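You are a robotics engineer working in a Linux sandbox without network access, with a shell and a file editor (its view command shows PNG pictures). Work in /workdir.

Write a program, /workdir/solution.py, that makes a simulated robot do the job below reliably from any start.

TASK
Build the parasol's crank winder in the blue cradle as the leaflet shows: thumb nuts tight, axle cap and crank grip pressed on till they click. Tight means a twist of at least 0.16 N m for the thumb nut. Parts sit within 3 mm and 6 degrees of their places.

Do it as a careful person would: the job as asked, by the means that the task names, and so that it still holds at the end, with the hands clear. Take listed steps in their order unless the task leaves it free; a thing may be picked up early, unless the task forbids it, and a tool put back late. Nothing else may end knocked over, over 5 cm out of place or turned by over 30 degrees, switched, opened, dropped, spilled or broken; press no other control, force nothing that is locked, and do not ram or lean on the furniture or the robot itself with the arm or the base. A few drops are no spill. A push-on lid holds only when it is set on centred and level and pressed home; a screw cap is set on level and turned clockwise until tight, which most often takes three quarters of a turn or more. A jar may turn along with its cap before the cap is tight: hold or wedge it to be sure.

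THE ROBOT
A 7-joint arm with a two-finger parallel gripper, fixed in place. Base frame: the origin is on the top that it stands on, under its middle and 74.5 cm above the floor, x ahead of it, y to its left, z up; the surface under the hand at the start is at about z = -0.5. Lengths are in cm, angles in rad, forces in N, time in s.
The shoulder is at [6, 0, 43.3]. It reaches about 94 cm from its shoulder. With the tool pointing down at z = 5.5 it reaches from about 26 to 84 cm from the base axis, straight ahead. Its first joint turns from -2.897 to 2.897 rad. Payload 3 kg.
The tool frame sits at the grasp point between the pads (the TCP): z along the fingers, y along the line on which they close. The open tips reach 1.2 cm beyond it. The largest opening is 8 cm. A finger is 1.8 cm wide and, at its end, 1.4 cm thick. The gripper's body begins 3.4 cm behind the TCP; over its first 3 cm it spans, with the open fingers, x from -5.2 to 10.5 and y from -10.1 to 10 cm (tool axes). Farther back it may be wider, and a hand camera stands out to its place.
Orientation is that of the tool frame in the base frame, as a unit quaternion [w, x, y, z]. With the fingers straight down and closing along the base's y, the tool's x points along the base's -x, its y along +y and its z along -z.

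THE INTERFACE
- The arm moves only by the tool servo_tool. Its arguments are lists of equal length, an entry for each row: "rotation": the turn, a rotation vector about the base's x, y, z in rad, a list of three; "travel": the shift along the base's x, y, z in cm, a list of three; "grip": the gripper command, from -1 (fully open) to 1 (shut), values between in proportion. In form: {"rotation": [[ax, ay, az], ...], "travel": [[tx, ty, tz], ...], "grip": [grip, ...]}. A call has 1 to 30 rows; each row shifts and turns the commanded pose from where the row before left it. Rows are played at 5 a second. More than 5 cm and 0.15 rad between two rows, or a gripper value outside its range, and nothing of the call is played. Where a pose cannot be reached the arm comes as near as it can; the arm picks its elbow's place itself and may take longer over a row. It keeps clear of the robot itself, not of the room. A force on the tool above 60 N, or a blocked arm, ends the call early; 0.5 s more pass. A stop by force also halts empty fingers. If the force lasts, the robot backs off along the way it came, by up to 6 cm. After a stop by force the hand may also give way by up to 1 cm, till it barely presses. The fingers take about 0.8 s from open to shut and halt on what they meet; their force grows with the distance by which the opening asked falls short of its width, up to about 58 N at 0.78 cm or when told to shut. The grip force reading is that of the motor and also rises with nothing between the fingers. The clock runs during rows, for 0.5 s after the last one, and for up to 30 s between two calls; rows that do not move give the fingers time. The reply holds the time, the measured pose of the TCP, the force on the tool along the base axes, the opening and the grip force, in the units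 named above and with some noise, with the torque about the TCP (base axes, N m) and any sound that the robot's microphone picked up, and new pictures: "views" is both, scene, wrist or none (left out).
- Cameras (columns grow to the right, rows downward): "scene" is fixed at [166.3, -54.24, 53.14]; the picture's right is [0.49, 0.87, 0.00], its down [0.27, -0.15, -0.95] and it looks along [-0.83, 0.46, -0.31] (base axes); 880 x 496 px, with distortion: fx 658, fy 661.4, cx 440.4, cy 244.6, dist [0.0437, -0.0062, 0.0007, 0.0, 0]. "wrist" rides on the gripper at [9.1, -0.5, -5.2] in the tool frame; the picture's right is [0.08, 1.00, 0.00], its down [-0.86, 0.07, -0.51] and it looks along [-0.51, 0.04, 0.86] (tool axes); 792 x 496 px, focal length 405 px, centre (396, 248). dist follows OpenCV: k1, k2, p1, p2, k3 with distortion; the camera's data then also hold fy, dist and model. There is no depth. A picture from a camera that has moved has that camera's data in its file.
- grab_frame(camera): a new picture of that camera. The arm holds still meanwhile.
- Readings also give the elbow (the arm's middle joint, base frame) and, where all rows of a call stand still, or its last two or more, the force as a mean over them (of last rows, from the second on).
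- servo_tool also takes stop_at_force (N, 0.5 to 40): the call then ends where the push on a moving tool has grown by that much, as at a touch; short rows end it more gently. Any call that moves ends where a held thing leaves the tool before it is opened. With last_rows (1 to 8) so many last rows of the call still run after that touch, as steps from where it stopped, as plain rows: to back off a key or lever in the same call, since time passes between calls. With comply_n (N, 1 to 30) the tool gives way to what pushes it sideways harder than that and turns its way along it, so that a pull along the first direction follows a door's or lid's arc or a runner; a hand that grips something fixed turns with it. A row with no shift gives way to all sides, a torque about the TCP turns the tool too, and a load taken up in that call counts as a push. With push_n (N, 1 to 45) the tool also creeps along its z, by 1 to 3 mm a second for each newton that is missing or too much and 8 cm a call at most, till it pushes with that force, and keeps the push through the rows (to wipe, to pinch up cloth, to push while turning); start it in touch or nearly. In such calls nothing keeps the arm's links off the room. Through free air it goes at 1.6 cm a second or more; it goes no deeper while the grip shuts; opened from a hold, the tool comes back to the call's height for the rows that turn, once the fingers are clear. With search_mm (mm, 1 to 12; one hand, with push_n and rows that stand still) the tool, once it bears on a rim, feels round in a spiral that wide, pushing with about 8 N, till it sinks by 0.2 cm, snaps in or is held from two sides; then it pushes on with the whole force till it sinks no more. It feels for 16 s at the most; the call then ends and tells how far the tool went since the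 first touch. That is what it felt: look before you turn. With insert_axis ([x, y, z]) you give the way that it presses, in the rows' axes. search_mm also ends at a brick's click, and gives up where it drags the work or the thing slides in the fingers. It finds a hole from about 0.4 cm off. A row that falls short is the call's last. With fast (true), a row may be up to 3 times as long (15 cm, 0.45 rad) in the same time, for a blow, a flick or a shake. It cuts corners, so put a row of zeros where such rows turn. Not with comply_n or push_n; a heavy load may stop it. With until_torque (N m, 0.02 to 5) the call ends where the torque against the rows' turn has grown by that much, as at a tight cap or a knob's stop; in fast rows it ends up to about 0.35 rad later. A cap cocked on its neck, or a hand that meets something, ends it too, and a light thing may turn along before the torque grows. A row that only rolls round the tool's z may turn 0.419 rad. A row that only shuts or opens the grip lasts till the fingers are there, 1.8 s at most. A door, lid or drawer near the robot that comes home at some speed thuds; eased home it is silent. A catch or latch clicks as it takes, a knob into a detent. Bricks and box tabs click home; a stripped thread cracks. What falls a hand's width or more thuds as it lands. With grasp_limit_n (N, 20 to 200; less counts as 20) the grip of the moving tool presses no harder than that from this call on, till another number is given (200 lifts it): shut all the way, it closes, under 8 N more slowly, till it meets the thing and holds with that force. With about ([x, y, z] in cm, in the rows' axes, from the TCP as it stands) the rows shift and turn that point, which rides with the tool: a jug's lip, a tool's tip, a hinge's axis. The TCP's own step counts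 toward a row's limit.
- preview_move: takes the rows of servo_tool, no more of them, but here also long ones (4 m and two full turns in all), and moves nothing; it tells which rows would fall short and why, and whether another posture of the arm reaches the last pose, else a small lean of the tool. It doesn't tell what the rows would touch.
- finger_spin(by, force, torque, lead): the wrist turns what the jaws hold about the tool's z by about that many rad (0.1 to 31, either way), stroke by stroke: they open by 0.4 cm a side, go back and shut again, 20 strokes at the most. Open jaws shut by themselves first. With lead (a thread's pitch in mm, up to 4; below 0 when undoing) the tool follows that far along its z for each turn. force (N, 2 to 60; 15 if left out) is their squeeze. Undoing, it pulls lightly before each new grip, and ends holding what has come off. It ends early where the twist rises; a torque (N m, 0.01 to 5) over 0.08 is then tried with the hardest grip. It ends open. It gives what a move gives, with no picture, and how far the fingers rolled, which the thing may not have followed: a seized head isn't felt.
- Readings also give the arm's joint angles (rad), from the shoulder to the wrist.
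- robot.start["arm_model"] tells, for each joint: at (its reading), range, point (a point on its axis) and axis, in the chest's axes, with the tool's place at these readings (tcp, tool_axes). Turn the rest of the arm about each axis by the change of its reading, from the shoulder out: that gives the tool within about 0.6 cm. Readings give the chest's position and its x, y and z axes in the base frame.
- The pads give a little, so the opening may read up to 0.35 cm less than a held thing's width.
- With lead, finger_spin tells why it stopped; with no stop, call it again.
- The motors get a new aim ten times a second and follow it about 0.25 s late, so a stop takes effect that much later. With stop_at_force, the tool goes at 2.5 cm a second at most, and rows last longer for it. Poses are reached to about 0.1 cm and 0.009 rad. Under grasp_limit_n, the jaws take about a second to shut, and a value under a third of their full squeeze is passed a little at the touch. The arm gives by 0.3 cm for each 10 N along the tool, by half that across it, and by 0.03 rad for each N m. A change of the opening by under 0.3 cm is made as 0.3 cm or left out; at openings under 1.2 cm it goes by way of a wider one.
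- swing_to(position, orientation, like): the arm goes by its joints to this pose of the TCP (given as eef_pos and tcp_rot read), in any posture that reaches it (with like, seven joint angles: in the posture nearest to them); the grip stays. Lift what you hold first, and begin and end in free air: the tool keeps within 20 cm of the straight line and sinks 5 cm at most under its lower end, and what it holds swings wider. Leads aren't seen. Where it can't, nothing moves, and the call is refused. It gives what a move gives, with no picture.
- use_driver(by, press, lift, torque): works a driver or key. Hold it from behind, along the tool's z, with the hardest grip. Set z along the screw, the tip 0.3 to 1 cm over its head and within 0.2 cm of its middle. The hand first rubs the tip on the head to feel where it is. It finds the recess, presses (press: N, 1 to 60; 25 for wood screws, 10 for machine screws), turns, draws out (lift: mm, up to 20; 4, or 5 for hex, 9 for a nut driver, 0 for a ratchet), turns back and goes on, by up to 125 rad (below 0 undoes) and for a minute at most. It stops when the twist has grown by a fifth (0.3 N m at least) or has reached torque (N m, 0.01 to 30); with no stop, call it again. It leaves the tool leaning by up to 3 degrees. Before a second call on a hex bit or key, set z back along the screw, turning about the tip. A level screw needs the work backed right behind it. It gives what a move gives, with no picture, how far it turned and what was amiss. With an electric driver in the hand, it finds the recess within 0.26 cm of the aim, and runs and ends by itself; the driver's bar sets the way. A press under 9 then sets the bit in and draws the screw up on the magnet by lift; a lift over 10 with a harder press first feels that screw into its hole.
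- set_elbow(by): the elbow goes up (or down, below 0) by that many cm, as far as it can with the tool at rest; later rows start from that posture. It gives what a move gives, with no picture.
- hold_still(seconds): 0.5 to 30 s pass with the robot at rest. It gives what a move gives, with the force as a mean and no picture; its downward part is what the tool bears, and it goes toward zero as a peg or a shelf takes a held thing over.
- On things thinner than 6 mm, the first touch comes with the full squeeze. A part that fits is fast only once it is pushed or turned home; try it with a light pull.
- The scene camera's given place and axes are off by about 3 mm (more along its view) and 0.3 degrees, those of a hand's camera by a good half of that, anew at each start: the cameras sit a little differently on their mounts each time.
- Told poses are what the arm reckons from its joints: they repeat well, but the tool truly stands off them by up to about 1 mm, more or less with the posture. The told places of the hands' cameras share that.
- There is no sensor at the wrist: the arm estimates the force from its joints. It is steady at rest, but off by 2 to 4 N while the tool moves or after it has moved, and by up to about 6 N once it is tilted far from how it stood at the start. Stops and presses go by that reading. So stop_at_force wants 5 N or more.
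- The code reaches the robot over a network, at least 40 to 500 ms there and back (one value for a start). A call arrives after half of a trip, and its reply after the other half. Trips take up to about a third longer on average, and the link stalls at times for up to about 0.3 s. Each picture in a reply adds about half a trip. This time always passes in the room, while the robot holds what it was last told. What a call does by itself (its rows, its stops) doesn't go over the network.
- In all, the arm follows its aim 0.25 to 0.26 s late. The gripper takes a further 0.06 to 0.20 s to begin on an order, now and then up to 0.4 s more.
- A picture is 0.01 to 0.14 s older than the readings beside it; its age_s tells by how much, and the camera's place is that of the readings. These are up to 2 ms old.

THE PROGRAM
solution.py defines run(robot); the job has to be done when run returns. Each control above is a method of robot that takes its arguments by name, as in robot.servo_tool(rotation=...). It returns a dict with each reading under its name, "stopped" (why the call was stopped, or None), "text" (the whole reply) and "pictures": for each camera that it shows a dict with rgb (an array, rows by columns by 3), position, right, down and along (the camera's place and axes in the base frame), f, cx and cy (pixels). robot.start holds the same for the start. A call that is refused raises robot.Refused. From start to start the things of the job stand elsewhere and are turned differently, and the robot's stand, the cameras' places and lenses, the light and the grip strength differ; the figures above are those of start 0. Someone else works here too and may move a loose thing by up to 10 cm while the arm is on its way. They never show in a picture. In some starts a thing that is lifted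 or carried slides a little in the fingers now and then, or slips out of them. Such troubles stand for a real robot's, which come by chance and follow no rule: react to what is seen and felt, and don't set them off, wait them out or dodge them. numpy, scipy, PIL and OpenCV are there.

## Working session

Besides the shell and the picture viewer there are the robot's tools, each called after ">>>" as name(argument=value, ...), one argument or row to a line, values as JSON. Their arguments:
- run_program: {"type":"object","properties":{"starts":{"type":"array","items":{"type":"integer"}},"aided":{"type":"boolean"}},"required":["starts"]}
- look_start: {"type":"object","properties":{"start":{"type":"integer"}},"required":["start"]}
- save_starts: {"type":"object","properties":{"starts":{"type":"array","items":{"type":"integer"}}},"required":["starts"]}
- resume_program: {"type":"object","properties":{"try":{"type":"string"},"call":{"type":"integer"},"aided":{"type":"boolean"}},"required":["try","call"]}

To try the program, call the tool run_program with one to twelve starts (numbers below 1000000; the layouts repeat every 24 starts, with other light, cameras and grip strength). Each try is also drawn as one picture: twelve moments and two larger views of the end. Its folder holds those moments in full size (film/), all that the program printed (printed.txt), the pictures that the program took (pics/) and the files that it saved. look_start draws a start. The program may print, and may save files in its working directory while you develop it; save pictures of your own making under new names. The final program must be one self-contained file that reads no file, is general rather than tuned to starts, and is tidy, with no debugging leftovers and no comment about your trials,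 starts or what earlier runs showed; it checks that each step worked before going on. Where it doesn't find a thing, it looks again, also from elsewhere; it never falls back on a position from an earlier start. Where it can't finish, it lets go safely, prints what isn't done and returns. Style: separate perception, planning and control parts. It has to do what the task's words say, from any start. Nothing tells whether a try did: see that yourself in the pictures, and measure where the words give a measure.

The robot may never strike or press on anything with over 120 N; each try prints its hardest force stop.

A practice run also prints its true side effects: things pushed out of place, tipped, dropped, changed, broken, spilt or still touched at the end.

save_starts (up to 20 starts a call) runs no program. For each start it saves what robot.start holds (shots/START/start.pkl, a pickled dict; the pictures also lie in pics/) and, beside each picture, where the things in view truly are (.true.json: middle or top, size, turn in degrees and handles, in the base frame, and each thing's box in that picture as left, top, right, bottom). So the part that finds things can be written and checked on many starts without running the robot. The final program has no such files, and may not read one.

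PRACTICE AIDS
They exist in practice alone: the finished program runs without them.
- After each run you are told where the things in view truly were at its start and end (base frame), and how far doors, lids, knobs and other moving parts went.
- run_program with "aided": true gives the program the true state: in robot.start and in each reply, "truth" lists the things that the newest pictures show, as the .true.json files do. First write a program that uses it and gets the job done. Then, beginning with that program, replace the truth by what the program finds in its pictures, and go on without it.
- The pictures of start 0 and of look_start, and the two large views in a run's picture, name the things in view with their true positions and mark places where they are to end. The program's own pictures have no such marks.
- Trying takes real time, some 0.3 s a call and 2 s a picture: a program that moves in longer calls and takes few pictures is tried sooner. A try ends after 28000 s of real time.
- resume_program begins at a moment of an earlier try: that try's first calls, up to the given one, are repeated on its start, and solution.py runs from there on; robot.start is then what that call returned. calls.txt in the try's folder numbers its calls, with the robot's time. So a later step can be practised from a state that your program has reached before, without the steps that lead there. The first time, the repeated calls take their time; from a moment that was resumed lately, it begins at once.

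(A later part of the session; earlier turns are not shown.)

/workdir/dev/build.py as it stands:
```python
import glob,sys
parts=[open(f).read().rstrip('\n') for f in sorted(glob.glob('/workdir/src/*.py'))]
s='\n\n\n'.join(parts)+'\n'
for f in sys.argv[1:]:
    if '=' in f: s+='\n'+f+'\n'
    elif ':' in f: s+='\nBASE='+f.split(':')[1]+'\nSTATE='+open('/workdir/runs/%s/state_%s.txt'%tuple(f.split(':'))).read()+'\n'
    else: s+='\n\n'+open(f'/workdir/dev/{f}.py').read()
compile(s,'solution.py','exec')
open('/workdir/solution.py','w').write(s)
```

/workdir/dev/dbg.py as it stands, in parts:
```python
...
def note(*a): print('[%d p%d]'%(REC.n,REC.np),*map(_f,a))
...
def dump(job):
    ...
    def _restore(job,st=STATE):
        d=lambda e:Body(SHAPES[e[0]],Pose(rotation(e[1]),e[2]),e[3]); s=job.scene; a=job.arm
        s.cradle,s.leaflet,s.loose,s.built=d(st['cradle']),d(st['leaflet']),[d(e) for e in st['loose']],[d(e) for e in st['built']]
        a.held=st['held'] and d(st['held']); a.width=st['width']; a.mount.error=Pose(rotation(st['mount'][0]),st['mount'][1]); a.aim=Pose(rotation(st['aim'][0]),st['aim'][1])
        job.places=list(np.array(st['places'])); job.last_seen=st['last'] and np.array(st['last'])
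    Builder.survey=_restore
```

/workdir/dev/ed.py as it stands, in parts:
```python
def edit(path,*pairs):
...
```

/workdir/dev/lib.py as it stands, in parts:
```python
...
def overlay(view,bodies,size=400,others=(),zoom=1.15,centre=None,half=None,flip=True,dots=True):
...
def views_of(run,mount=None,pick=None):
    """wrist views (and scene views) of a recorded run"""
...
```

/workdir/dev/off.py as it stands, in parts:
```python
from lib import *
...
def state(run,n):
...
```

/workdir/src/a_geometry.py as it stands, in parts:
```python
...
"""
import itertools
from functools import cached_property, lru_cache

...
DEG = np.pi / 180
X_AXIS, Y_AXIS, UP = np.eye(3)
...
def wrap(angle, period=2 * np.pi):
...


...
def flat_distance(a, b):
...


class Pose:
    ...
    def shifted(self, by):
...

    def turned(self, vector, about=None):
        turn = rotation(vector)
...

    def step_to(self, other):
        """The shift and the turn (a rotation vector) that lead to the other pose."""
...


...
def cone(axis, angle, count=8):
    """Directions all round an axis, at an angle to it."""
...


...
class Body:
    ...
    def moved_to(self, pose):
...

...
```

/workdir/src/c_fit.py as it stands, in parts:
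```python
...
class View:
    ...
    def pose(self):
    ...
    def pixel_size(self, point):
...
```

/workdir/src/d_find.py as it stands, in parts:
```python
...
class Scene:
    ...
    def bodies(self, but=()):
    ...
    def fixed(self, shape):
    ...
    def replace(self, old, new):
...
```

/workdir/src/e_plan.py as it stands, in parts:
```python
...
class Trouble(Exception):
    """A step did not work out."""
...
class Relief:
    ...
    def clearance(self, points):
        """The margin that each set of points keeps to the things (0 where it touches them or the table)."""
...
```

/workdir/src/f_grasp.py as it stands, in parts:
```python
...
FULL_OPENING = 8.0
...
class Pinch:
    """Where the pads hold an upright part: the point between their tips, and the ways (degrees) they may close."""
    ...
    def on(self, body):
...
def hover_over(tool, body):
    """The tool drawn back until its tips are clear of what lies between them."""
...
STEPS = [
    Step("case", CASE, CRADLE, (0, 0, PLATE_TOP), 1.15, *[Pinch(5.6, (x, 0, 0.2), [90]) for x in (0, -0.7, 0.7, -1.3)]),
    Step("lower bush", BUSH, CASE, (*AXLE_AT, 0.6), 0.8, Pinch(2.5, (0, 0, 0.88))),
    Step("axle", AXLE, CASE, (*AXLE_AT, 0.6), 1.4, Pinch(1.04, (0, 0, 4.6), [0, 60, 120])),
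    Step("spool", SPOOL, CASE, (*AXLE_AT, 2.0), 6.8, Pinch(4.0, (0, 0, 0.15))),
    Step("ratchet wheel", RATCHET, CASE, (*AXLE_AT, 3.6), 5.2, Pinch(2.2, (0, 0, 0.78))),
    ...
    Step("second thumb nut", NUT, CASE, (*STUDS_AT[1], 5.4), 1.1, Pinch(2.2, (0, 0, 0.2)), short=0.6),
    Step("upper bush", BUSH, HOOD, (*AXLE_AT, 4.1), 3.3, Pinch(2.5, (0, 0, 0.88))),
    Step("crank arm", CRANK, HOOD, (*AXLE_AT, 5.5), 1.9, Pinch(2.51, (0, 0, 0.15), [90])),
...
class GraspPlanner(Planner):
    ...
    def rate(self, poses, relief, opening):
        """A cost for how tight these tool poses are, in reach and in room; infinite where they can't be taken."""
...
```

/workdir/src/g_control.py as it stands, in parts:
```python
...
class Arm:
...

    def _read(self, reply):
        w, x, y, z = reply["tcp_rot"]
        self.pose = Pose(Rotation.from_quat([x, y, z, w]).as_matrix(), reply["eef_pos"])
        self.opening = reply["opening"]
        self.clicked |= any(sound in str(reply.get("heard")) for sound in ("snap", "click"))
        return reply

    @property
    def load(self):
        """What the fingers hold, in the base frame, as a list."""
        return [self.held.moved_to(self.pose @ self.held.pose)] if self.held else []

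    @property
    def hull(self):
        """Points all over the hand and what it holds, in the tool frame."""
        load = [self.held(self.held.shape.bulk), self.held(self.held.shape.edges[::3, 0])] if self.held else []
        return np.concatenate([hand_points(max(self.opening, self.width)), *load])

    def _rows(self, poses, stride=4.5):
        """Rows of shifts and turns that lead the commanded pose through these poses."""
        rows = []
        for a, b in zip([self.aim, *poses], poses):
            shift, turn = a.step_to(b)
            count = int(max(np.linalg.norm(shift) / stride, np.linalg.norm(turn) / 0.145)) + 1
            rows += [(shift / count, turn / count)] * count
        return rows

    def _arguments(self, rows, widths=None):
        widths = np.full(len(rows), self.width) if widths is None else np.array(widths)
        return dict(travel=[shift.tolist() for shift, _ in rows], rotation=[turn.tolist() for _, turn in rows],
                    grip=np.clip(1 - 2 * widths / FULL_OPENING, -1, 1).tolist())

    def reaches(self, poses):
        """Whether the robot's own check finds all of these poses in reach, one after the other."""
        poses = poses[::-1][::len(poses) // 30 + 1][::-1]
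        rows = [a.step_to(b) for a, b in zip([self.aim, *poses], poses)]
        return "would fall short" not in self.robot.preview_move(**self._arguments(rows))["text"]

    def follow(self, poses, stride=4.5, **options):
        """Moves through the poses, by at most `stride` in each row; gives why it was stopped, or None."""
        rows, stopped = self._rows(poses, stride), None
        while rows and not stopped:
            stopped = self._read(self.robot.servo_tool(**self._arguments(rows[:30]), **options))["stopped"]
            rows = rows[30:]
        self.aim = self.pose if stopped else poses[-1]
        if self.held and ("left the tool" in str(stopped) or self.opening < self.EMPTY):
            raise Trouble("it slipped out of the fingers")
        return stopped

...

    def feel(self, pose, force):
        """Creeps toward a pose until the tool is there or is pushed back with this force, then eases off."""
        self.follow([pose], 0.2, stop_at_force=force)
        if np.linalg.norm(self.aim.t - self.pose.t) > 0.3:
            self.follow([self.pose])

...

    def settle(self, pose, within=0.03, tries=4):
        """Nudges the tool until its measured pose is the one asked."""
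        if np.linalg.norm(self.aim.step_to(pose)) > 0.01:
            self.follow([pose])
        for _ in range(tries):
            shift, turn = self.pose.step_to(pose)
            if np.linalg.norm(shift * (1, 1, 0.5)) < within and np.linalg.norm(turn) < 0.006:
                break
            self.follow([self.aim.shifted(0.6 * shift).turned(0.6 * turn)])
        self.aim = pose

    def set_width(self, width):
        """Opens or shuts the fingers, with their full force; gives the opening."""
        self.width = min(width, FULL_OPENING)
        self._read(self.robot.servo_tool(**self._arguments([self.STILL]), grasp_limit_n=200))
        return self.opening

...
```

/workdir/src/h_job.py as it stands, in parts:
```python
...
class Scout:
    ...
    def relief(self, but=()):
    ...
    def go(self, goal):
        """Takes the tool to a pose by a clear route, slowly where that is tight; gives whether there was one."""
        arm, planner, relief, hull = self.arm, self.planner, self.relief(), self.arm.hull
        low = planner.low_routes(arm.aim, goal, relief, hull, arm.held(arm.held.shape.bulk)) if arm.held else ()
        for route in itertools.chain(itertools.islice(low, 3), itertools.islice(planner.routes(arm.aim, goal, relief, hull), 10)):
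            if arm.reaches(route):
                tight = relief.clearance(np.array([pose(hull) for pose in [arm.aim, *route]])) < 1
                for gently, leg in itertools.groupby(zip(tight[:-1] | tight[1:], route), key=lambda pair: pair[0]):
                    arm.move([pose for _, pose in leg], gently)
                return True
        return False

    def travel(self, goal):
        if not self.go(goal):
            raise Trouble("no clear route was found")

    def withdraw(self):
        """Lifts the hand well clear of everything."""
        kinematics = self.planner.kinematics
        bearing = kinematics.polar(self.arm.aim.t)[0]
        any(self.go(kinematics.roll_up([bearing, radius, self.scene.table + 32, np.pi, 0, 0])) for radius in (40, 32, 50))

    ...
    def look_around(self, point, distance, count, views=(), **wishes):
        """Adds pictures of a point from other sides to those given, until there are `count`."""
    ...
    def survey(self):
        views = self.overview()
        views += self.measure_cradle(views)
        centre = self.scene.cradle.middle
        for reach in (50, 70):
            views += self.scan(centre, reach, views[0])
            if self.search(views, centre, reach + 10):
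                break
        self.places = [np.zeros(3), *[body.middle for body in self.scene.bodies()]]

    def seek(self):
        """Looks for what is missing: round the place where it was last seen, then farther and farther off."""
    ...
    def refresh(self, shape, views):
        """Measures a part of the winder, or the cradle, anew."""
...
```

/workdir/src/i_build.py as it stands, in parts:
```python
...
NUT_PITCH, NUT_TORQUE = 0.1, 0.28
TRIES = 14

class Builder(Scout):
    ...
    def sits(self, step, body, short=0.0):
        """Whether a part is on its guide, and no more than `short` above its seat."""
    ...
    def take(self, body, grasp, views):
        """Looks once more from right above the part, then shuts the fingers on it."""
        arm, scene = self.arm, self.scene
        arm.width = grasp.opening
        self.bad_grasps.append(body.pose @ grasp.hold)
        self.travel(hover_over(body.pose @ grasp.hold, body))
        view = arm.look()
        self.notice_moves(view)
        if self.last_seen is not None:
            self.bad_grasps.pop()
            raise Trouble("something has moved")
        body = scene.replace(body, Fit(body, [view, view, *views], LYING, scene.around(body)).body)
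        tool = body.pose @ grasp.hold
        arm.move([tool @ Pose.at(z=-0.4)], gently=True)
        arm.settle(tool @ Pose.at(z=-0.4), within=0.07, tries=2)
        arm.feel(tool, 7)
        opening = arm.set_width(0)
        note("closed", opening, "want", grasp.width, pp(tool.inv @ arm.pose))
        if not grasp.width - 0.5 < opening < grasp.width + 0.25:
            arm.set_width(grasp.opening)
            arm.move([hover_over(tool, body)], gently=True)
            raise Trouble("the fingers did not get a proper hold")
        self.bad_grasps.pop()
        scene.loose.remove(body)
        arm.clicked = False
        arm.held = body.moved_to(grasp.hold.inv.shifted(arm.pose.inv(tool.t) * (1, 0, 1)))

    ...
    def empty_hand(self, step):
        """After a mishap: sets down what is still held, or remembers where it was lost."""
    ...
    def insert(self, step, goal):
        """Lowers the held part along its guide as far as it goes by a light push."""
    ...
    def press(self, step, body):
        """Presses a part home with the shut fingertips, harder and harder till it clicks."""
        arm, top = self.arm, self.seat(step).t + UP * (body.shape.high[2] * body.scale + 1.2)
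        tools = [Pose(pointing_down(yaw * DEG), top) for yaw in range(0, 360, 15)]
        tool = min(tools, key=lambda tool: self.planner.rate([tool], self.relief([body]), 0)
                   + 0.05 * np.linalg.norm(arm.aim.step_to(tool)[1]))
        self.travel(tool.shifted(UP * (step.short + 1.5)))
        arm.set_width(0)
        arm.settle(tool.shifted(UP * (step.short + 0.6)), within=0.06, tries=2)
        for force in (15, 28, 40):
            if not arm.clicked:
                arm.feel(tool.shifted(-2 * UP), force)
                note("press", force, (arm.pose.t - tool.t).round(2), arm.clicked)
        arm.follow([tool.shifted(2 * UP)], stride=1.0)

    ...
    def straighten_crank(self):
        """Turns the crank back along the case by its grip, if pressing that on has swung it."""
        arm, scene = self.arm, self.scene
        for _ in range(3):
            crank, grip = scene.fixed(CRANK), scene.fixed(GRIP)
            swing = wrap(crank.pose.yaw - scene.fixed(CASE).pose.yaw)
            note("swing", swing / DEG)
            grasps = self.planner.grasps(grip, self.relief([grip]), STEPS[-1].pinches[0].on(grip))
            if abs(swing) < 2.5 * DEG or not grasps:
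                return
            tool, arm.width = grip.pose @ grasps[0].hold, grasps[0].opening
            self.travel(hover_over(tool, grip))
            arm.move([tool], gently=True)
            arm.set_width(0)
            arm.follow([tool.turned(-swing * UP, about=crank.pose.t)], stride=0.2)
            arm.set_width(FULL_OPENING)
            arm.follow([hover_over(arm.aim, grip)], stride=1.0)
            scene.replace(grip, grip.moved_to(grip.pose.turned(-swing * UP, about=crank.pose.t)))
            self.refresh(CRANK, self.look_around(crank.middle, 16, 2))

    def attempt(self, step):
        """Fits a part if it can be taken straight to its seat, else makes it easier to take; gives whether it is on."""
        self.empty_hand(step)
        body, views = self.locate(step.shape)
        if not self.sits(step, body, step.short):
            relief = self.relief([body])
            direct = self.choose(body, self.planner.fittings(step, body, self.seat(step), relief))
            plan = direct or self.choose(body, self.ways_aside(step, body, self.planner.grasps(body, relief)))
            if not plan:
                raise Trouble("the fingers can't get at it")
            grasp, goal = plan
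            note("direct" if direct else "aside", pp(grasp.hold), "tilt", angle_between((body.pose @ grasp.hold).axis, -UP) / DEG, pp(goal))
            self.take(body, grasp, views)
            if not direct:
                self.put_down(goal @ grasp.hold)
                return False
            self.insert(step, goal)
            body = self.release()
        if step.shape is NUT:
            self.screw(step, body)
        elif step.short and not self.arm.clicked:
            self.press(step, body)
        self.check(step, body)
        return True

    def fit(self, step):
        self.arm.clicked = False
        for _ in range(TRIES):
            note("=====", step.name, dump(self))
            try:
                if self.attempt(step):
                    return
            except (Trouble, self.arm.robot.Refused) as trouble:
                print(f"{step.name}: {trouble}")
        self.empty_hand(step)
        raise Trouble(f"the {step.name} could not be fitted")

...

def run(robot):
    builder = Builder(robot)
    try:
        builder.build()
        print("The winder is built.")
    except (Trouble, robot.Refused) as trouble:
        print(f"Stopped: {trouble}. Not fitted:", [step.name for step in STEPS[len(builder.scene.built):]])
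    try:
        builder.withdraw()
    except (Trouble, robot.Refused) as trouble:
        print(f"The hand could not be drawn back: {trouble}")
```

```bash
cd /workdir && cat > /tmp/e.py <<'E'
import sys; sys.path.insert(0,'/workdir/dev')
from ed import edit
edit('src/g_control.py',
 ('''        self.opening = reply["opening"]
''','''        self.opening, self.joints = reply["opening"], np.array(reply["joint angles"])
'''),
 (('''    def _rows(self''','''    def _arguments'''),
 '''    def _subdivide(self, poses, stride):
        """The way from the commanded pose through these poses, in steps that fit into one row each."""
        steps = []
        for a, b in zip([self.aim, *poses], poses):
            shift, turn = a.step_to(b)
            count = int(max(np.linalg.norm(shift) / stride, np.linalg.norm(turn) / 0.145)) + 1
            steps += [a.shifted(shift * k / count).turned(turn * k / count) for k in range(1, count + 1)]
        return steps

    def _rows(self, poses):
        return [a.step_to(b) for a, b in zip([self.aim, *poses], poses)]

'''),
 ('''        poses = poses[::-1][::len(poses) // 30 + 1][::-1]
        rows = [a.step_to(b) for a, b in zip([self.aim, *poses], poses)]
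''','''        rows = self._rows(poses[::-1][::len(poses) // 30 + 1][::-1])
'''),
 (('''        rows, stopped = self._rows(poses, stride), None''','''    def feel(self'''),
 '''        stopped = None
        while poses and not stopped:
            poses = self._subdivide(poses, stride)
            leg, poses = poses[:30], poses[30:]
            reply = self._read(self.robot.servo_tool(**self._arguments(self._rows(leg)), **options))
            stopped, fell_short = reply["stopped"], "out of reach" in reply["text"]
            self.aim = self.pose if stopped or fell_short else leg[-1]
            if fell_short and np.linalg.norm(self.pose.step_to(leg[-1]), axis=1) @ (1, 10) > 0.7:
                stopped = stopped or "out of reach"
        if self.held and ("left the tool" in str(stopped) or self.opening < self.EMPTY):
            raise Trouble("it slipped out of the fingers")
        return stopped

    def move(self, poses, gently=False):
        """Moves through poses where nothing should be in the way; `gently` is slow, and stops at a touch."""
        stopped = self.follow(poses, 0.5, stop_at_force=14) if gently else self.follow(poses)
        if stopped:
            raise Trouble(f"a move ended early ({stopped.split(';')[0]})")

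'''),
 ('''    def settle(self''','''    def push_down(self):
        """Pushes firmly, again and again till the tool sinks no more or something clicks."""
        for stride in (0.2, 0.35, 0.35, 0.35):
            height = self.pose.t[2]
            self.follow([self.aim.shifted(-3 * UP)], stride, stop_at_force=40)
            note("push", height - self.pose.t[2], self.clicked)
            if self.clicked or (stride > 0.2 and self.pose.t[2] > height - 0.04):
                break

    def settle(self'''),
 ('''    def set_width(self''','''    def raise_elbow(self):
        self._read(self.robot.set_elbow(by=30))

    def untwist(self):
        """Swings the arm into the posture with upper arm and forearm in one upright plane; needs free air."""
        turn, pitch, twist, elbow, _, bend, roll = self.joints.tolist()
        like = [wrap(turn + twist), pitch * float(np.cos(twist)), 0, elbow, 0, bend, roll]
        x, y, z, w = Rotation.from_matrix(self.aim.R).as_quat().tolist()
        with contextlib.suppress(self.robot.Refused):
            self._read(self.robot.swing_to(position=self.aim.t.tolist(), orientation=[w, x, y, z], like=like))
            self.aim = self.pose

    def set_width(self'''),
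 ('''    @property
    def load(self):''','''    @property
    def twisted(self):
        """Whether the elbow has drifted to one side."""
        return abs(self.joints[2]) > 0.5

    @property
    def load(self):'''),
)
edit('src/a_geometry.py',('import itertools\n','import contextlib\nimport itertools\n'))
edit('src/h_job.py',
 ('''                    arm.move([pose for _, pose in leg], gently)
                return True
        return False
''','''                    arm.move([pose for _, pose in leg], gently)
                self.keep_posture()
                return True
        return False

    def keep_posture(self):
        """Keeps the elbow up, as the routes are planned for, where there is room to do so."""
        arm, hand = self.arm, self.arm.pose(self.arm.hull)
        if arm.twisted and not arm.held and self.relief().clearance(hand - 3 * UP) > 0:
            arm.raise_elbow()
            if arm.twisted and self.relief().clearance(hand + 8 * cone(-UP, 50 * DEG)[:, None]).min() > 0:
                arm.untwist()
'''),
 ('''        self.places = [np.zeros(3), *[body.middle for body in self.scene.bodies()]]
''','''        self.places = [np.zeros(3), *[body.middle for body in self.scene.bodies()]]
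        return True
'''),
)
edit('src/f_grasp.py',
 ('''0.6), 0.8, Pinch(2.5, (0, 0, 0.88))),''','''0.6), 0.8, Pinch(2.5, (0, 0, 0.95)), short=0.7),'''),
 ('''3.3, Pinch(2.5, (0, 0, 0.88))),''','''3.3, Pinch(2.5, (0, 0, 0.95)), short=0.7),'''),
)
edit('src/i_build.py',
 ('''        arm.set_width(0)
        arm.settle(tool.shifted(UP * (step.short''','''        arm.set_width(1.7 * body.scale if body.shape is BUSH else 0)
        arm.settle(tool.shifted(UP * (step.short'''),
 ('''with the shut fingertips''','with the fingertips'),
 ('''self.planner.rate([tool], self.relief([body]), 0)''','''self.planner.rate([tool], self.relief([body]), 1.7)'''),
 ('''            self.insert(step, goal)
''','''            self.insert(step, goal)
            if step.shape in (BUSH, CAP):
                self.arm.push_down()
'''),
 ('''        elif step.short and not self.arm.clicked:''','''        elif step.short and not (self.sits(step, body) if step.shape is BUSH else self.arm.clicked):'''),
 (('''        """Turns the crank back along''','''    def attempt'''),
 '''        """Gives whether the crank lies along the case; if not, turns it back by its grip."""
        arm, scene = self.arm, self.scene
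        crank, grip = scene.fixed(CRANK), scene.fixed(GRIP)
        swing = wrap(crank.pose.yaw - scene.fixed(CASE).pose.yaw)
        note("swing", swing / DEG)
        grasps = self.planner.grasps(grip, self.relief([grip]), STEPS[-1].pinches[0].on(grip))
        if abs(swing) < SWING_ALLOWED or not grasps:
            return abs(swing) < SWING_ALLOWED
        tool, arm.width = grip.pose @ grasps[0].hold, grasps[0].opening
        self.travel(hover_over(tool, grip))
        arm.move([tool], gently=True)
        arm.set_width(0)
        arm.follow([tool.turned(-swing * UP, about=crank.pose.t)], stride=0.2)
        arm.set_width(FULL_OPENING)
        arm.follow([hover_over(arm.aim, grip)], stride=1.0)
        scene.replace(grip, grip.moved_to(grip.pose.turned(-swing * UP, about=crank.pose.t)))
        self.refresh(CRANK, self.look_around(crank.middle, 16, 2))
        return False

'''),
 (('''    def fit(self, step):''','''def run(robot)'''),
 '''    def persist(self, name, attempt, *arguments):
        """Repeats an attempt until it tells that it is done."""
        for _ in range(TRIES):
            note("=====", name, self.places and dump(self))
            try:
                if attempt(*arguments):
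                    return
            except (Trouble, self.arm.robot.Refused) as trouble:
                print(f"{name}: {trouble}")
        raise Trouble(f"gave up on the {name}")

    def build(self):
        self.persist("survey", self.survey)
        for step in STEPS[len(self.scene.built):]:
            self.arm.clicked = False
            self.persist(step.name, self.attempt, step)
        self.persist("crank's turn", self.straighten_crank)

    def leave(self):
        """Sets down whatever is still held, and draws the hand back."""
        if self.arm.held:
            self.empty_hand(STEPS[len(self.scene.built)])
        return self.withdraw()


'''),
 ('''    except (Trouble, robot.Refused) as trouble:
        print(f"Stopped''','''    except Trouble as trouble:
        print(f"Stopped'''),
 (('''    try:
        builder.withdraw()''',None),'''    with contextlib.suppress(Trouble):
        builder.persist("withdrawal", builder.leave)
'''),
 ('TRIES = 14','SWING_ALLOWED = 2.5 * DEG\nTRIES = 14'),
)
edit('src/h_job.py',
 ('''"""Lifts the hand well clear of everything."""''','''"""Lifts the hand well clear of everything; gives whether it got there."""'''),
 ('''        any(self.go(kinematics.roll_up''','''        return any(self.go(kinematics.roll_up'''))
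edit('dev/dbg.py',("""job.last_seen=st['last'] and np.array(st['last'])
""","""job.last_seen=st['last'] and np.array(st['last']); return True
"""))
edit('dev/brief',("""            elif k=='swing'""","""            elif k=='push': show=False
            elif k=='swing'"""),("""step=l; shown=False; prev=name; continue""","""step='' if 'survey' in l else l; shown=not step; prev=name; continue"""))
E
python3 /tmp/e.py && python3 dev/build.py TRIES=8 dbg rec
```

```text
(no output)
```

>>> run_program(
  starts=[11,13,3],
  aided=true,
)

```text
start 11: the program ran to its end; ended at 350 s after 251 calls; force stops 0; side effects: none; picture: runs/030_start11/film.png
truly, at the start (base frame, cm): green winder case middle [41.1, -8.3, 2.6], turned 158.0 degrees; brass bush middle [38.2, -39.0, 0.3], turned 71.0 degrees; hex axle middle [60.5, -38.3, 3.8], turned 42.0 degrees; cord spool middle [29.7, 4.8, 0.4], turned -48.0 degrees; ratchet wheel middle [32.3, -32.3, 0.2], turned -50.0 degrees; red pawl middle [55.2, -28.3, 0.1], turned 19.0 degrees; green hood middle [53.6, -57.4, 1.9], turned 75.0 degrees; brass bush middle [26.0, -13.9, 0.3], turned 43.0 degrees; crank arm middle [43.1, -44.0, 0.9], turned 55.0 degrees; thumb nut middle [67.8, -36.5, 0.2], turned -22.0 degrees; thumb nut middle [37.7, -19.4, 0.2], turned -145.0 degrees; red axle cap middle [64.7, -23.6, 0.3], turned 57.0 degrees; crank grip middle [40.2, -32.8, 0.6], turned -138.0 degrees; leaflet middle [72.7, -10.8, 13.4], turned -47.0 degrees; wooden axle block middle [60.5, -38.3, 0.8], turned -45.0 degrees
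truly, at the end (base frame, cm): green winder case middle [48.3, -30.1, 3.4], turned -48.0 degrees; brass bush middle [38.2, -39.0, 0.3], turned 71.0 degrees; hex axle middle [60.5, -38.3, 3.8], turned 42.0 degrees; cord spool middle [29.7, 4.8, 0.4], turned -48.0 degrees; ratchet wheel middle [32.3, -32.3, 0.2], turned -50.0 degrees; red pawl middle [55.2, -28.3, 0.1], turned 19.0 degrees; green hood middle [53.6, -57.4, 1.9], turned 75.0 degrees; brass bush middle [47.9, -29.7, 1.6], turned 90.0 degrees; crank arm middle [43.1, -44.0, 0.9], turned 55.0 degrees; thumb nut middle [67.8, -36.5, 0.2], turned -22.0 degrees; thumb nut middle [37.7, -19.4, 0.2], turned -145.0 degrees; red axle cap middle [64.7, -23.6, 0.3], turned 57.0 degrees; crank grip middle [40.2, -32.8, 0.6], turned -138.0 degrees; leaflet middle [72.7, -10.8, 13.4], turned -47.0 degrees
[109 p67] ===== withdrawal STATE 248
real 271 cpu 91 pics 67

start 13: the program ran to its end; ended at 1169 s after 772 calls; force stops 0; side effects: none; picture: runs/030_start13/film.png
truly, at the start (base frame, cm): green winder case middle [77.2, 22.0, 3.3], turned 103.0 degrees; brass bush middle [42.4, 36.8, 0.6], turned 34.0 degrees; hex axle middle [58.3, 31.6, 4.7], turned -154.0 degrees; cord spool middle [11.3, 37.6, 0.7], turned -26.0 degrees; ratchet wheel middle [35.6, 8.2, 0.5], turned -167.0 degrees; red pawl middle [44.0, 3.2, 0.4], turned 4.0 degrees; green hood middle [22.6, 28.7, 2.5], turned 104.0 degrees; brass bush middle [54.6, 15.2, 0.6], turned -48.0 degrees; crank arm middle [47.7, 11.8, 0.9], turned 21.0 degrees; thumb nut middle [30.3, 17.1, 0.5], turned 179.0 degrees; thumb nut middle [45.2, 32.3, 0.5], turned 8.0 degrees; red axle cap middle [19.4, 10.8, 0.6], turned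 46.0 degrees; crank grip middle [71.4, 42.2, 1.0], turned 138.0 degrees; leaflet middle [37.6, 51.4, 13.7], turned 7.0 degrees; wooden axle block middle [58.3, 31.6, 1.2], turned 47.0 degrees
truly, at the end (base frame, cm): green winder case middle [43.7, 22.1, 4.2], turned 7.0 degrees; brass bush middle [43.1, 22.1, 7.4], turned 41.0 degrees; green hood middle [43.6, 22.1, 4.8], turned 7.0 degrees; crank arm middle [45.7, 22.3, 9.7], turned 7.0 degrees; thumb nut middle [49.6, 22.8, 7.2], turned -41.0 degrees; thumb nut middle [37.7, 21.3, 7.2], turned 178.0 degrees; red axle cap middle [43.1, 22.0, 10.1], turned 4.0 degrees; crank grip middle [48.6, 22.7, 11.1], turned -45.0 degrees; wooden axle block middle [58.3, 31.5, 1.2], turned 47.0 degrees; leaflet middle [37.6, 51.4, 13.7], turned 7.0 degrees
[456 p133] ===== withdrawal STATE 770
real 997 cpu 120 pics 133

start 3: the program ran to its end; ended at 1077 s after 694 calls; force stops 0; side effects: none; picture: runs/030_start3/film.png
truly, at the start (base frame, cm): green winder case middle [41.9, -18.8, 2.8], turned 141.0 degrees; brass bush middle [51.3, 42.5, 0.2], turned 44.0 degrees; hex axle middle [44.7, 0.4, 4.0], turned 67.0 degrees; cord spool middle [23.9, 13.4, 0.3], turned 167.0 degrees; ratchet wheel middle [62.2, 44.8, 0.2], turned -62.0 degrees; red pawl middle [37.4, 34.9, 0.1], turned 14.0 degrees; green hood middle [74.0, 43.7, 2.0], turned -174.0 degrees; brass bush middle [56.4, 17.3, 0.2], turned 122.0 degrees; crank arm middle [32.8, 30.7, 0.9], turned 36.0 degrees; thumb nut middle [40.6, 45.7, 0.2], turned -96.0 degrees; thumb nut middle [27.7, 22.3, 0.2], turned -150.0 degrees; red axle cap middle [65.2, 34.0, 0.3], turned -76.0 degrees; crank grip middle [49.5, 35.8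, 0.6], turned -161.0 degrees; leaflet middle [71.1, 2.9, 13.8], turned -126.0 degrees; wooden axle block middle [44.7, 0.4, 0.8], turned -139.0 degrees
truly, at the end (base frame, cm): green winder case middle [47.0, 20.4, 3.6], turned -126.0 degrees; brass bush middle [47.3, 20.9, 6.6], turned -84.0 degrees; hex axle middle [47.4, 20.9, 5.0], turned -66.0 degrees; green hood middle [47.0, 20.4, 4.2], turned -126.0 degrees; crank arm middle [45.9, 18.8, 8.6], turned -126.0 degrees; thumb nut middle [43.7, 15.9, 6.4], turned 136.0 degrees; thumb nut middle [50.3, 25.0, 6.4], turned 83.0 degrees; red axle cap middle [64.0, 31.1, 0.3], turned 117.0 degrees; crank grip middle [49.5, 35.8, 0.6], turned -161.0 degrees; wooden axle block middle [44.7, 0.4, 0.8], turned -139.0 degrees; leaflet middle [71.1, 2.9, 13.8], turned -126.0 degrees
[402 p119] ===== withdrawal STATE 692
real 902 cpu 181 pics 119
```

```bash
cd /workdir && dev/brief 30 | cut -c1-170
```

```text
## 030_start11
 case S 65: case: it slipped out of the fingers
 case S 84: [42 p26] search Search CASE None
[42 p26] search FallenSearch CASE .66 [48.14 -30.02 .38] r[-.1 .4 -48.1]
 lower bush S 107: [48 p32] aside tilt 14
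 axle S 166: [84 p41] forget AXLE
axle: it is not where it was seen
 axle S 172: [87 p44] search Search AXLE .50 [42.31 -16.41 -.38] r[. -.1 24.8]
[89 p46] measure .02 .05 moved [1.27 .41 -.01] tilt .01 low -.01
[89 p46] forget AXLE
axle: it is not where it was seen
 axle S 187: [92 p49] search Search AXLE None
[92 p49] search FallenSearch AXLE None
[97 p55] search Search AXLE .38 [55.59 -6.96 .21] r[-72.5 -53.6 10.1]
[99 p57] measure .42 .42 moved [.2 .27 -.02] tilt 90.82 low .01
axle: the fingers can't get at it
 axle S 218: [101 p59] measure .33 .33 moved [-.16 -.25 -.1] tilt 89.99 low -.01
axle: the fingers can't get at it
 axle S 224: [103 p61] measure .37 .37 moved [-.03 -.08 .05] tilt 90.01 low .05
axle: the fingers can't get at it
 axle S 230: [105 p63] measure .37 .37 moved [.1 .16 .43] tilt 92.14 low .37
axle: the fingers can't get at it
 axle S 236: [107 p65] measure .39 .39 moved [-.17 -.29 -.19] tilt 90.01 low .29
axle: the fingers can't get at it
 axle S 242: [109 p67] measure .41 .41 moved [.16 .21 .28] tilt 91.15 low .50
axle: the fingers can't get at it
Stopped: gave up on the axle. Not fitted: ['axle', 'spool', 'ratchet wheel', 'pawl', 'hood', 'first thumb nut', 'second thumb nut', 'upper bush', 'crank arm', 'axle cap',
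 withdrawal S 248: real 271 cpu 91 pics 67

## 030_start13
 lower bush S 98: [65 p32] check .29 .29 [-.03 -.09 .04] r[. -. .] free .62 [-.01 .03 .3] r[5.4 -3.9 3.1]
lower bush: it does not sit in its place
 lower bush S 131: [67 p34] aside tilt 0
 lower bush S 153: [101 p41] check .60 .60 [.02 .06 .16] r[. . -.] free .63 [.01 .09 .18] r[1.5 .1 1.8]
 spool S 224: [145 p53] check .21 .67 [.11 .05 .16] r[-. . .2] free .19 [.2 .07 .16] r[.6 -2.2 3.5]
 ratchet wheel S 262: [160 p59] check .64 .64 [.06 .06 .16] r[-. -. .1] free .64 [.07 .05 .18] r[-.2 -.7 -.]
 pawl S 291: [164 p62] forget PAWL
pawl: something has moved
 pawl S 303: [171 p65] search Search PAWL .60 [44.18 -3.42 -.1] r[. -. -.7]
 hood S 350: [202 p75] held .59 841 [.03 -.03 .36] r[.4 -.2 -.2]
 crank arm S 524: [309 p97] aside tilt 14
 crank arm S 545: [323 p100] aside tilt 21
 crank arm S 570: [338 p103] measure .62 .62 moved [-.17 .03 -.32] tilt .24 low .04
[359 p107] check .48 .48 [.16 -.1 .01] r[-. . 1.3] free .68 [.12 -.03 .23] r[-.6 3.8 .]
crank arm: it does not sit in its place
 crank arm S 608: [377 p111] lowered [.04 .02 .21] drop .00 False | [378 p111] searched [.08 .05 .17]
[380 p111] pushed [.12 .08 .13] False
[385 p113] check .50 .50 [.18 -.06 .02] r[-. . 2.4] free .71 [.13 -.01 .18] r[.1 3.3 1.3]
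 axle cap S 648: [388 p115] aside tilt 21
 crank grip S 703: [419 p124] aside tilt 14
 crank grip S 724: [431 p127] measure .72 .72 moved [-.12 .32 -.06] tilt 83.33 low .03
[436 p128] closed 2.42 want 2.58 [.23 -.08 -.16] r[-.1 .1 -.2]
[438 p129] host CRANK .56 312 [-.02 -.05 -.16] r[-1. -2.6 1.9]
 crank's turn S 757: [448 p131] swing 4.07
[456 p133] host CRANK .68 334 [.01 -.03 -.02] r[1.4 .4 -3.6]
 crank's turn S 770: The winder is built.
 withdrawal S 770: real 997 cpu 120 pics 133
  call 412 heard: snap;  call 444 heard: snap;
## 030_start3
 spool S 174: [92 p42] aside tilt 14
 hood S 292: [159 p63] aside tilt 21
 upper bush S 442: [273 p88] check .75 .75 [-.02 -. .18] r[. . .] free .77 [-.03 .01 .19] r[.7 .4 .3]
 crank arm S 475: [290 p92] lowered [.04 .01 .26] drop .00 False | [291 p92] searched [-.16 -.31 .34]
[293 p92] pushed [. -.19 .26] False
[301 p93] lowered [-.02 -.06 .22] drop .00 False | [302 p93] searched [-.06 -.26 .19]
[304 p93] pushed [.01 -.2 .17] False
[308 p95] check .41 .41 [.05 .12 .04] r[. . -.9] free .66 [.02 .09 .17] r[.1 3.9 .]
 axle cap S 526: [310 p97] aside tilt 0
 axle cap S 547: [322 p100] measure .47 .47 moved [.06 .03 .01] tilt .11 low .07
[322 p100] aside tilt 0
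 axle cap S 567: [333 p103] aside tilt 0
 axle cap S 587: [344 p106] aside tilt 0
 axle cap S 608: [356 p109] aside tilt 0
 axle cap S 629: [368 p112] aside tilt 0
 axle cap S 649: [379 p115] aside tilt 0
 axle cap S 671: [392 p118] aside tilt 0
Stopped: gave up on the axle cap. Not fitted: ['axle cap', 'crank grip']
 withdrawal S 692: real 902 cpu 181 pics 119
```

```bash
cd /workdir && for r in 030_start11 030_start13 030_start3; do dev/lg $r | awk '/=====/{p=($0~/bush|cap/)} p' | grep "lowered\|push\|check\|held\|press" | sed 's/\[[0-9]* p[0-9]*\] //;s/ drop .00//;s/ False//' | tr '\n' ';' | sed 's/held/\nheld/g' | cut -c1-260; echo; done; dev/lg 030_start11 | grep -B2 -A1 "forget AXLE" | head -5;  awk '$1>=56 && $1<=63' runs/030_start13/calls_log.txt | grep -v pic | cut -c1-200
```

```text
held .70 203 [.08 . -.02] r[-.1 .3 -.1];lowered [-.04 -.01 .57];push .58;push .00;check .63 .63 [.02 -.02 .] r[-. . -.] free .66 [.02 -.05 .01] r[-1.7 .2 1.8];


held .70 239 [.06 -.04 -.06] r[.2 -.1 .2];lowered [.05 -.05 .71];push .58;push .24;push -.01;check .29 .29 [-.03 -.09 .04] r[. -. .] free .62 [-.01 .03 .3] r[5.4 -3.9 3.1];
held .70 252 [.03 -.01 -.07] r[. -.5 .3];lowered [.02 -.03 .72];push .47;push .15;push .02;check .60 .60 [.02 .06 .16] r[. . -.] free .63 [.01 .09 .18] r[1.5 .1 1.8];
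held .78 248 [-.05 -.01 -.06] r[-.4 -.1 .2];lowered [.08 .03 .66];push .22;push .23;push .17;push .02;check .68 .68 [.05 .04 .12] r[. -. .] free .71 [.07 .05 .14] r[.6 -.9 1.];
held .65 154 [-.07 -.01 .05] r[.1 -.4 .4];lowered [.09 .08 .2];push .45 True;check .60 .60 [-.01 .02 .1] r[-. . .] free .64 [-.02 .02 .12] r[.1 1.3 5.3];


held .81 282 [. -.03 -.02] r[.1 .1 .];lowered [.06 -.01 .74];push .65;push .01;check .75 .75 [-.04 .02 .05] r[-. . -.] free .75 [-.07 .02 .05] r[.1 1. -3.8];
held .81 272 [.02 .02 -.06] r[-. -.2 -.];lowered [.02 -.07 .64];push .44;push .05;push .17;push .02;check .75 .75 [-.02 -. .18] r[. . .] free .77 [-.03 .01 .19] r[.7 .4 .3];

[82 p39] ===== axle STATE 166
[84 p41] measure .25 .53 moved [.02 .04 .02] tilt .11 low .38
[84 p41] forget AXLE
axle: it is not where it was seen
--
56 servo_ 176.0 [-0.0, 0.03, -0.9]  -> [42.97, 22.03, 4.87] F [-0.2, 1.0, 0.3] Tz -0.07 op 2.53 32.1
57 servo_ 176.8 [0.04, -0.03, -0.05]  -> [43.02, 21.97, 4.81] F [0.7, 0.5, 0.0] Tz -0.06 op 2.53 31.8
58 servo_ 178.6 [0.0, 0.0, -1.66] {'stop_at_force': 10} -> [43.09, 21.93, 4.34] F [0.8, 0.7, 0.4] Tz 0.0 op 2.53 32.0 stopped in row 6: the force on the tool changed by as much as was asked; the comma
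59 servo_ 181.5 [0.0, 0.0, -3.0] {'stop_at_force': 40} -> [43.0, 22.09, 3.76] F [-0.9, -0.1, 3.7] Tz -0.02 op 2.53 32.2 stopped in row 12: the force on the tool changed by as much as was asked; the co
60 servo_ 183.4 [0.0, 0.0, -3.0] {'stop_at_force': 40} -> [43.03, 21.94, 3.52] F [-2.0, -0.5, 4.8] Tz -0.08 op 2.54 31.8 stopped in row 7: the force on the tool changed by as much as was asked; the co
61 servo_ 185.2 [0.0, 0.0, -3.0] {'stop_at_force': 40} -> [43.04, 21.91, 3.53] F [-3.2, -2.9, 8.0] Tz -0.19 op 2.54 31.9 stopped in row 6: the force on the tool changed by as much as was asked; the co
62 servo_ 187.5 [0.0, 0.0, 0.0] {'grasp_limit_n': 200} -> [43.04, 21.91, 3.52] F [-0.13, 0.03, 0.95] Tz -0.16 op 3.46 0.1
63 servo_ 188.7 [0.01, 0.02, 2.5]  -> [43.06, 21.97, 5.87] F [-0.1, 1.2, -0.3] Tz -0.21 op 3.46 0.1
```

```bash
cd /workdir && cat > dev/v1.py <<'E'
from off import *
ims=[]
for run,st,picks,z in (('030_start13',131,[31,32,40,41],1.5),('030_start3',475,[87,88],6.5)):
    s,m,_=state(run,st)
    W,_=views_of(run,m,pick=picks)
    case=s.built[0]
    for v in W:
        c=case([-0.6,0,z])
        ims.append(overlay(v,[case],size=400,centre=c,half=2.3/v.pixel_size(c),dots=False))
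        print(v.n,[(t['name'],t['centre'],t['tilt'],t['foot_top_z']) for t in v.truth if flat_distance(t['centre'],c)<1.5])
run='030_start11'; s,m,_=state(run,218); b=[b for b in s.loose if b.shape is AXLE][0]
W,_=views_of(run,m,pick=[57]); ims.append(overlay(W[0],[b],size=400,zoom=1.6))
s,m,_=state(run,166); b=[b for b in s.loose if b.shape is AXLE][0]
W,_=views_of(run,m,pick=[41]); ims.append(overlay(W[0],[b],size=400,zoom=1.3))
cv2.imwrite('/workdir/view/a.png',np.vstack([np.hstack(ims[:4]),np.hstack(ims[4:])]))
E
cd dev && python3 v1.py
```

```text
31 [('green winder case', [43.7, 22.1, 4.2], 0, [0.7, 7.7]), ('brass bush', [43.0, 22.0, 2.4], 8, [1.4, 3.4])]
32 [('green winder case', [43.7, 22.1, 4.2], 0, [0.7, 7.7]), ('brass bush', [43.0, 22.0, 2.4], 8, [1.4, 3.4])]
40 [('green winder case', [43.7, 22.1, 4.2], 0, [0.7, 7.7]), ('brass bush', [43.0, 22.0, 2.3], 0, [1.5, 3.0])]
41 [('green winder case', [43.7, 22.1, 4.2], 0, [0.7, 7.7]), ('brass bush', [43.0, 22.0, 2.3], 0, [1.5, 3.0])]
87 [('green winder case', [47.0, 20.5, 3.6], 0, [0.3, 6.8]), ('brass bush', [47.4, 21.0, 6.7], 0, [6.0, 7.4]), ('hex axle', [47.4, 21.0, 5.0], 0, [0.9, 9.1]), ('cord spool', [47.4, 21.0, 3.1], 0, [2.3, 3.9]), ('ratchet wheel', [47.4, 21.0, 4.6], 0, [3.9, 5.2]), ('green hood', [47.0, 20.5, 4.2], 0, [1.7, 6.6]), ('brass bush', [47.4, 21.0, 1.6], 0, [0.9, 2.3])]
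88 [('green winder case', [47.0, 20.5, 3.6], 0, [0.3, 6.8]), ('brass bush', [47.4, 21.0, 6.7], 0, [6.0, 7.4]), ('hex axle', [47.4, 21.0, 5.0], 0, [0.9, 9.1]), ('cord spool', [47.4, 21.0, 3.1], 0, [2.3, 3.9]), ('ratchet wheel', [47.4, 21.0, 4.6], 0, [3.9, 5.2]), ('green hood', [47.0, 20.5, 4.2], 0, [1.7, 6.6]), ('brass bush', [47.4, 21.0, 1.6], 0, [0.9, 2.3])]
```

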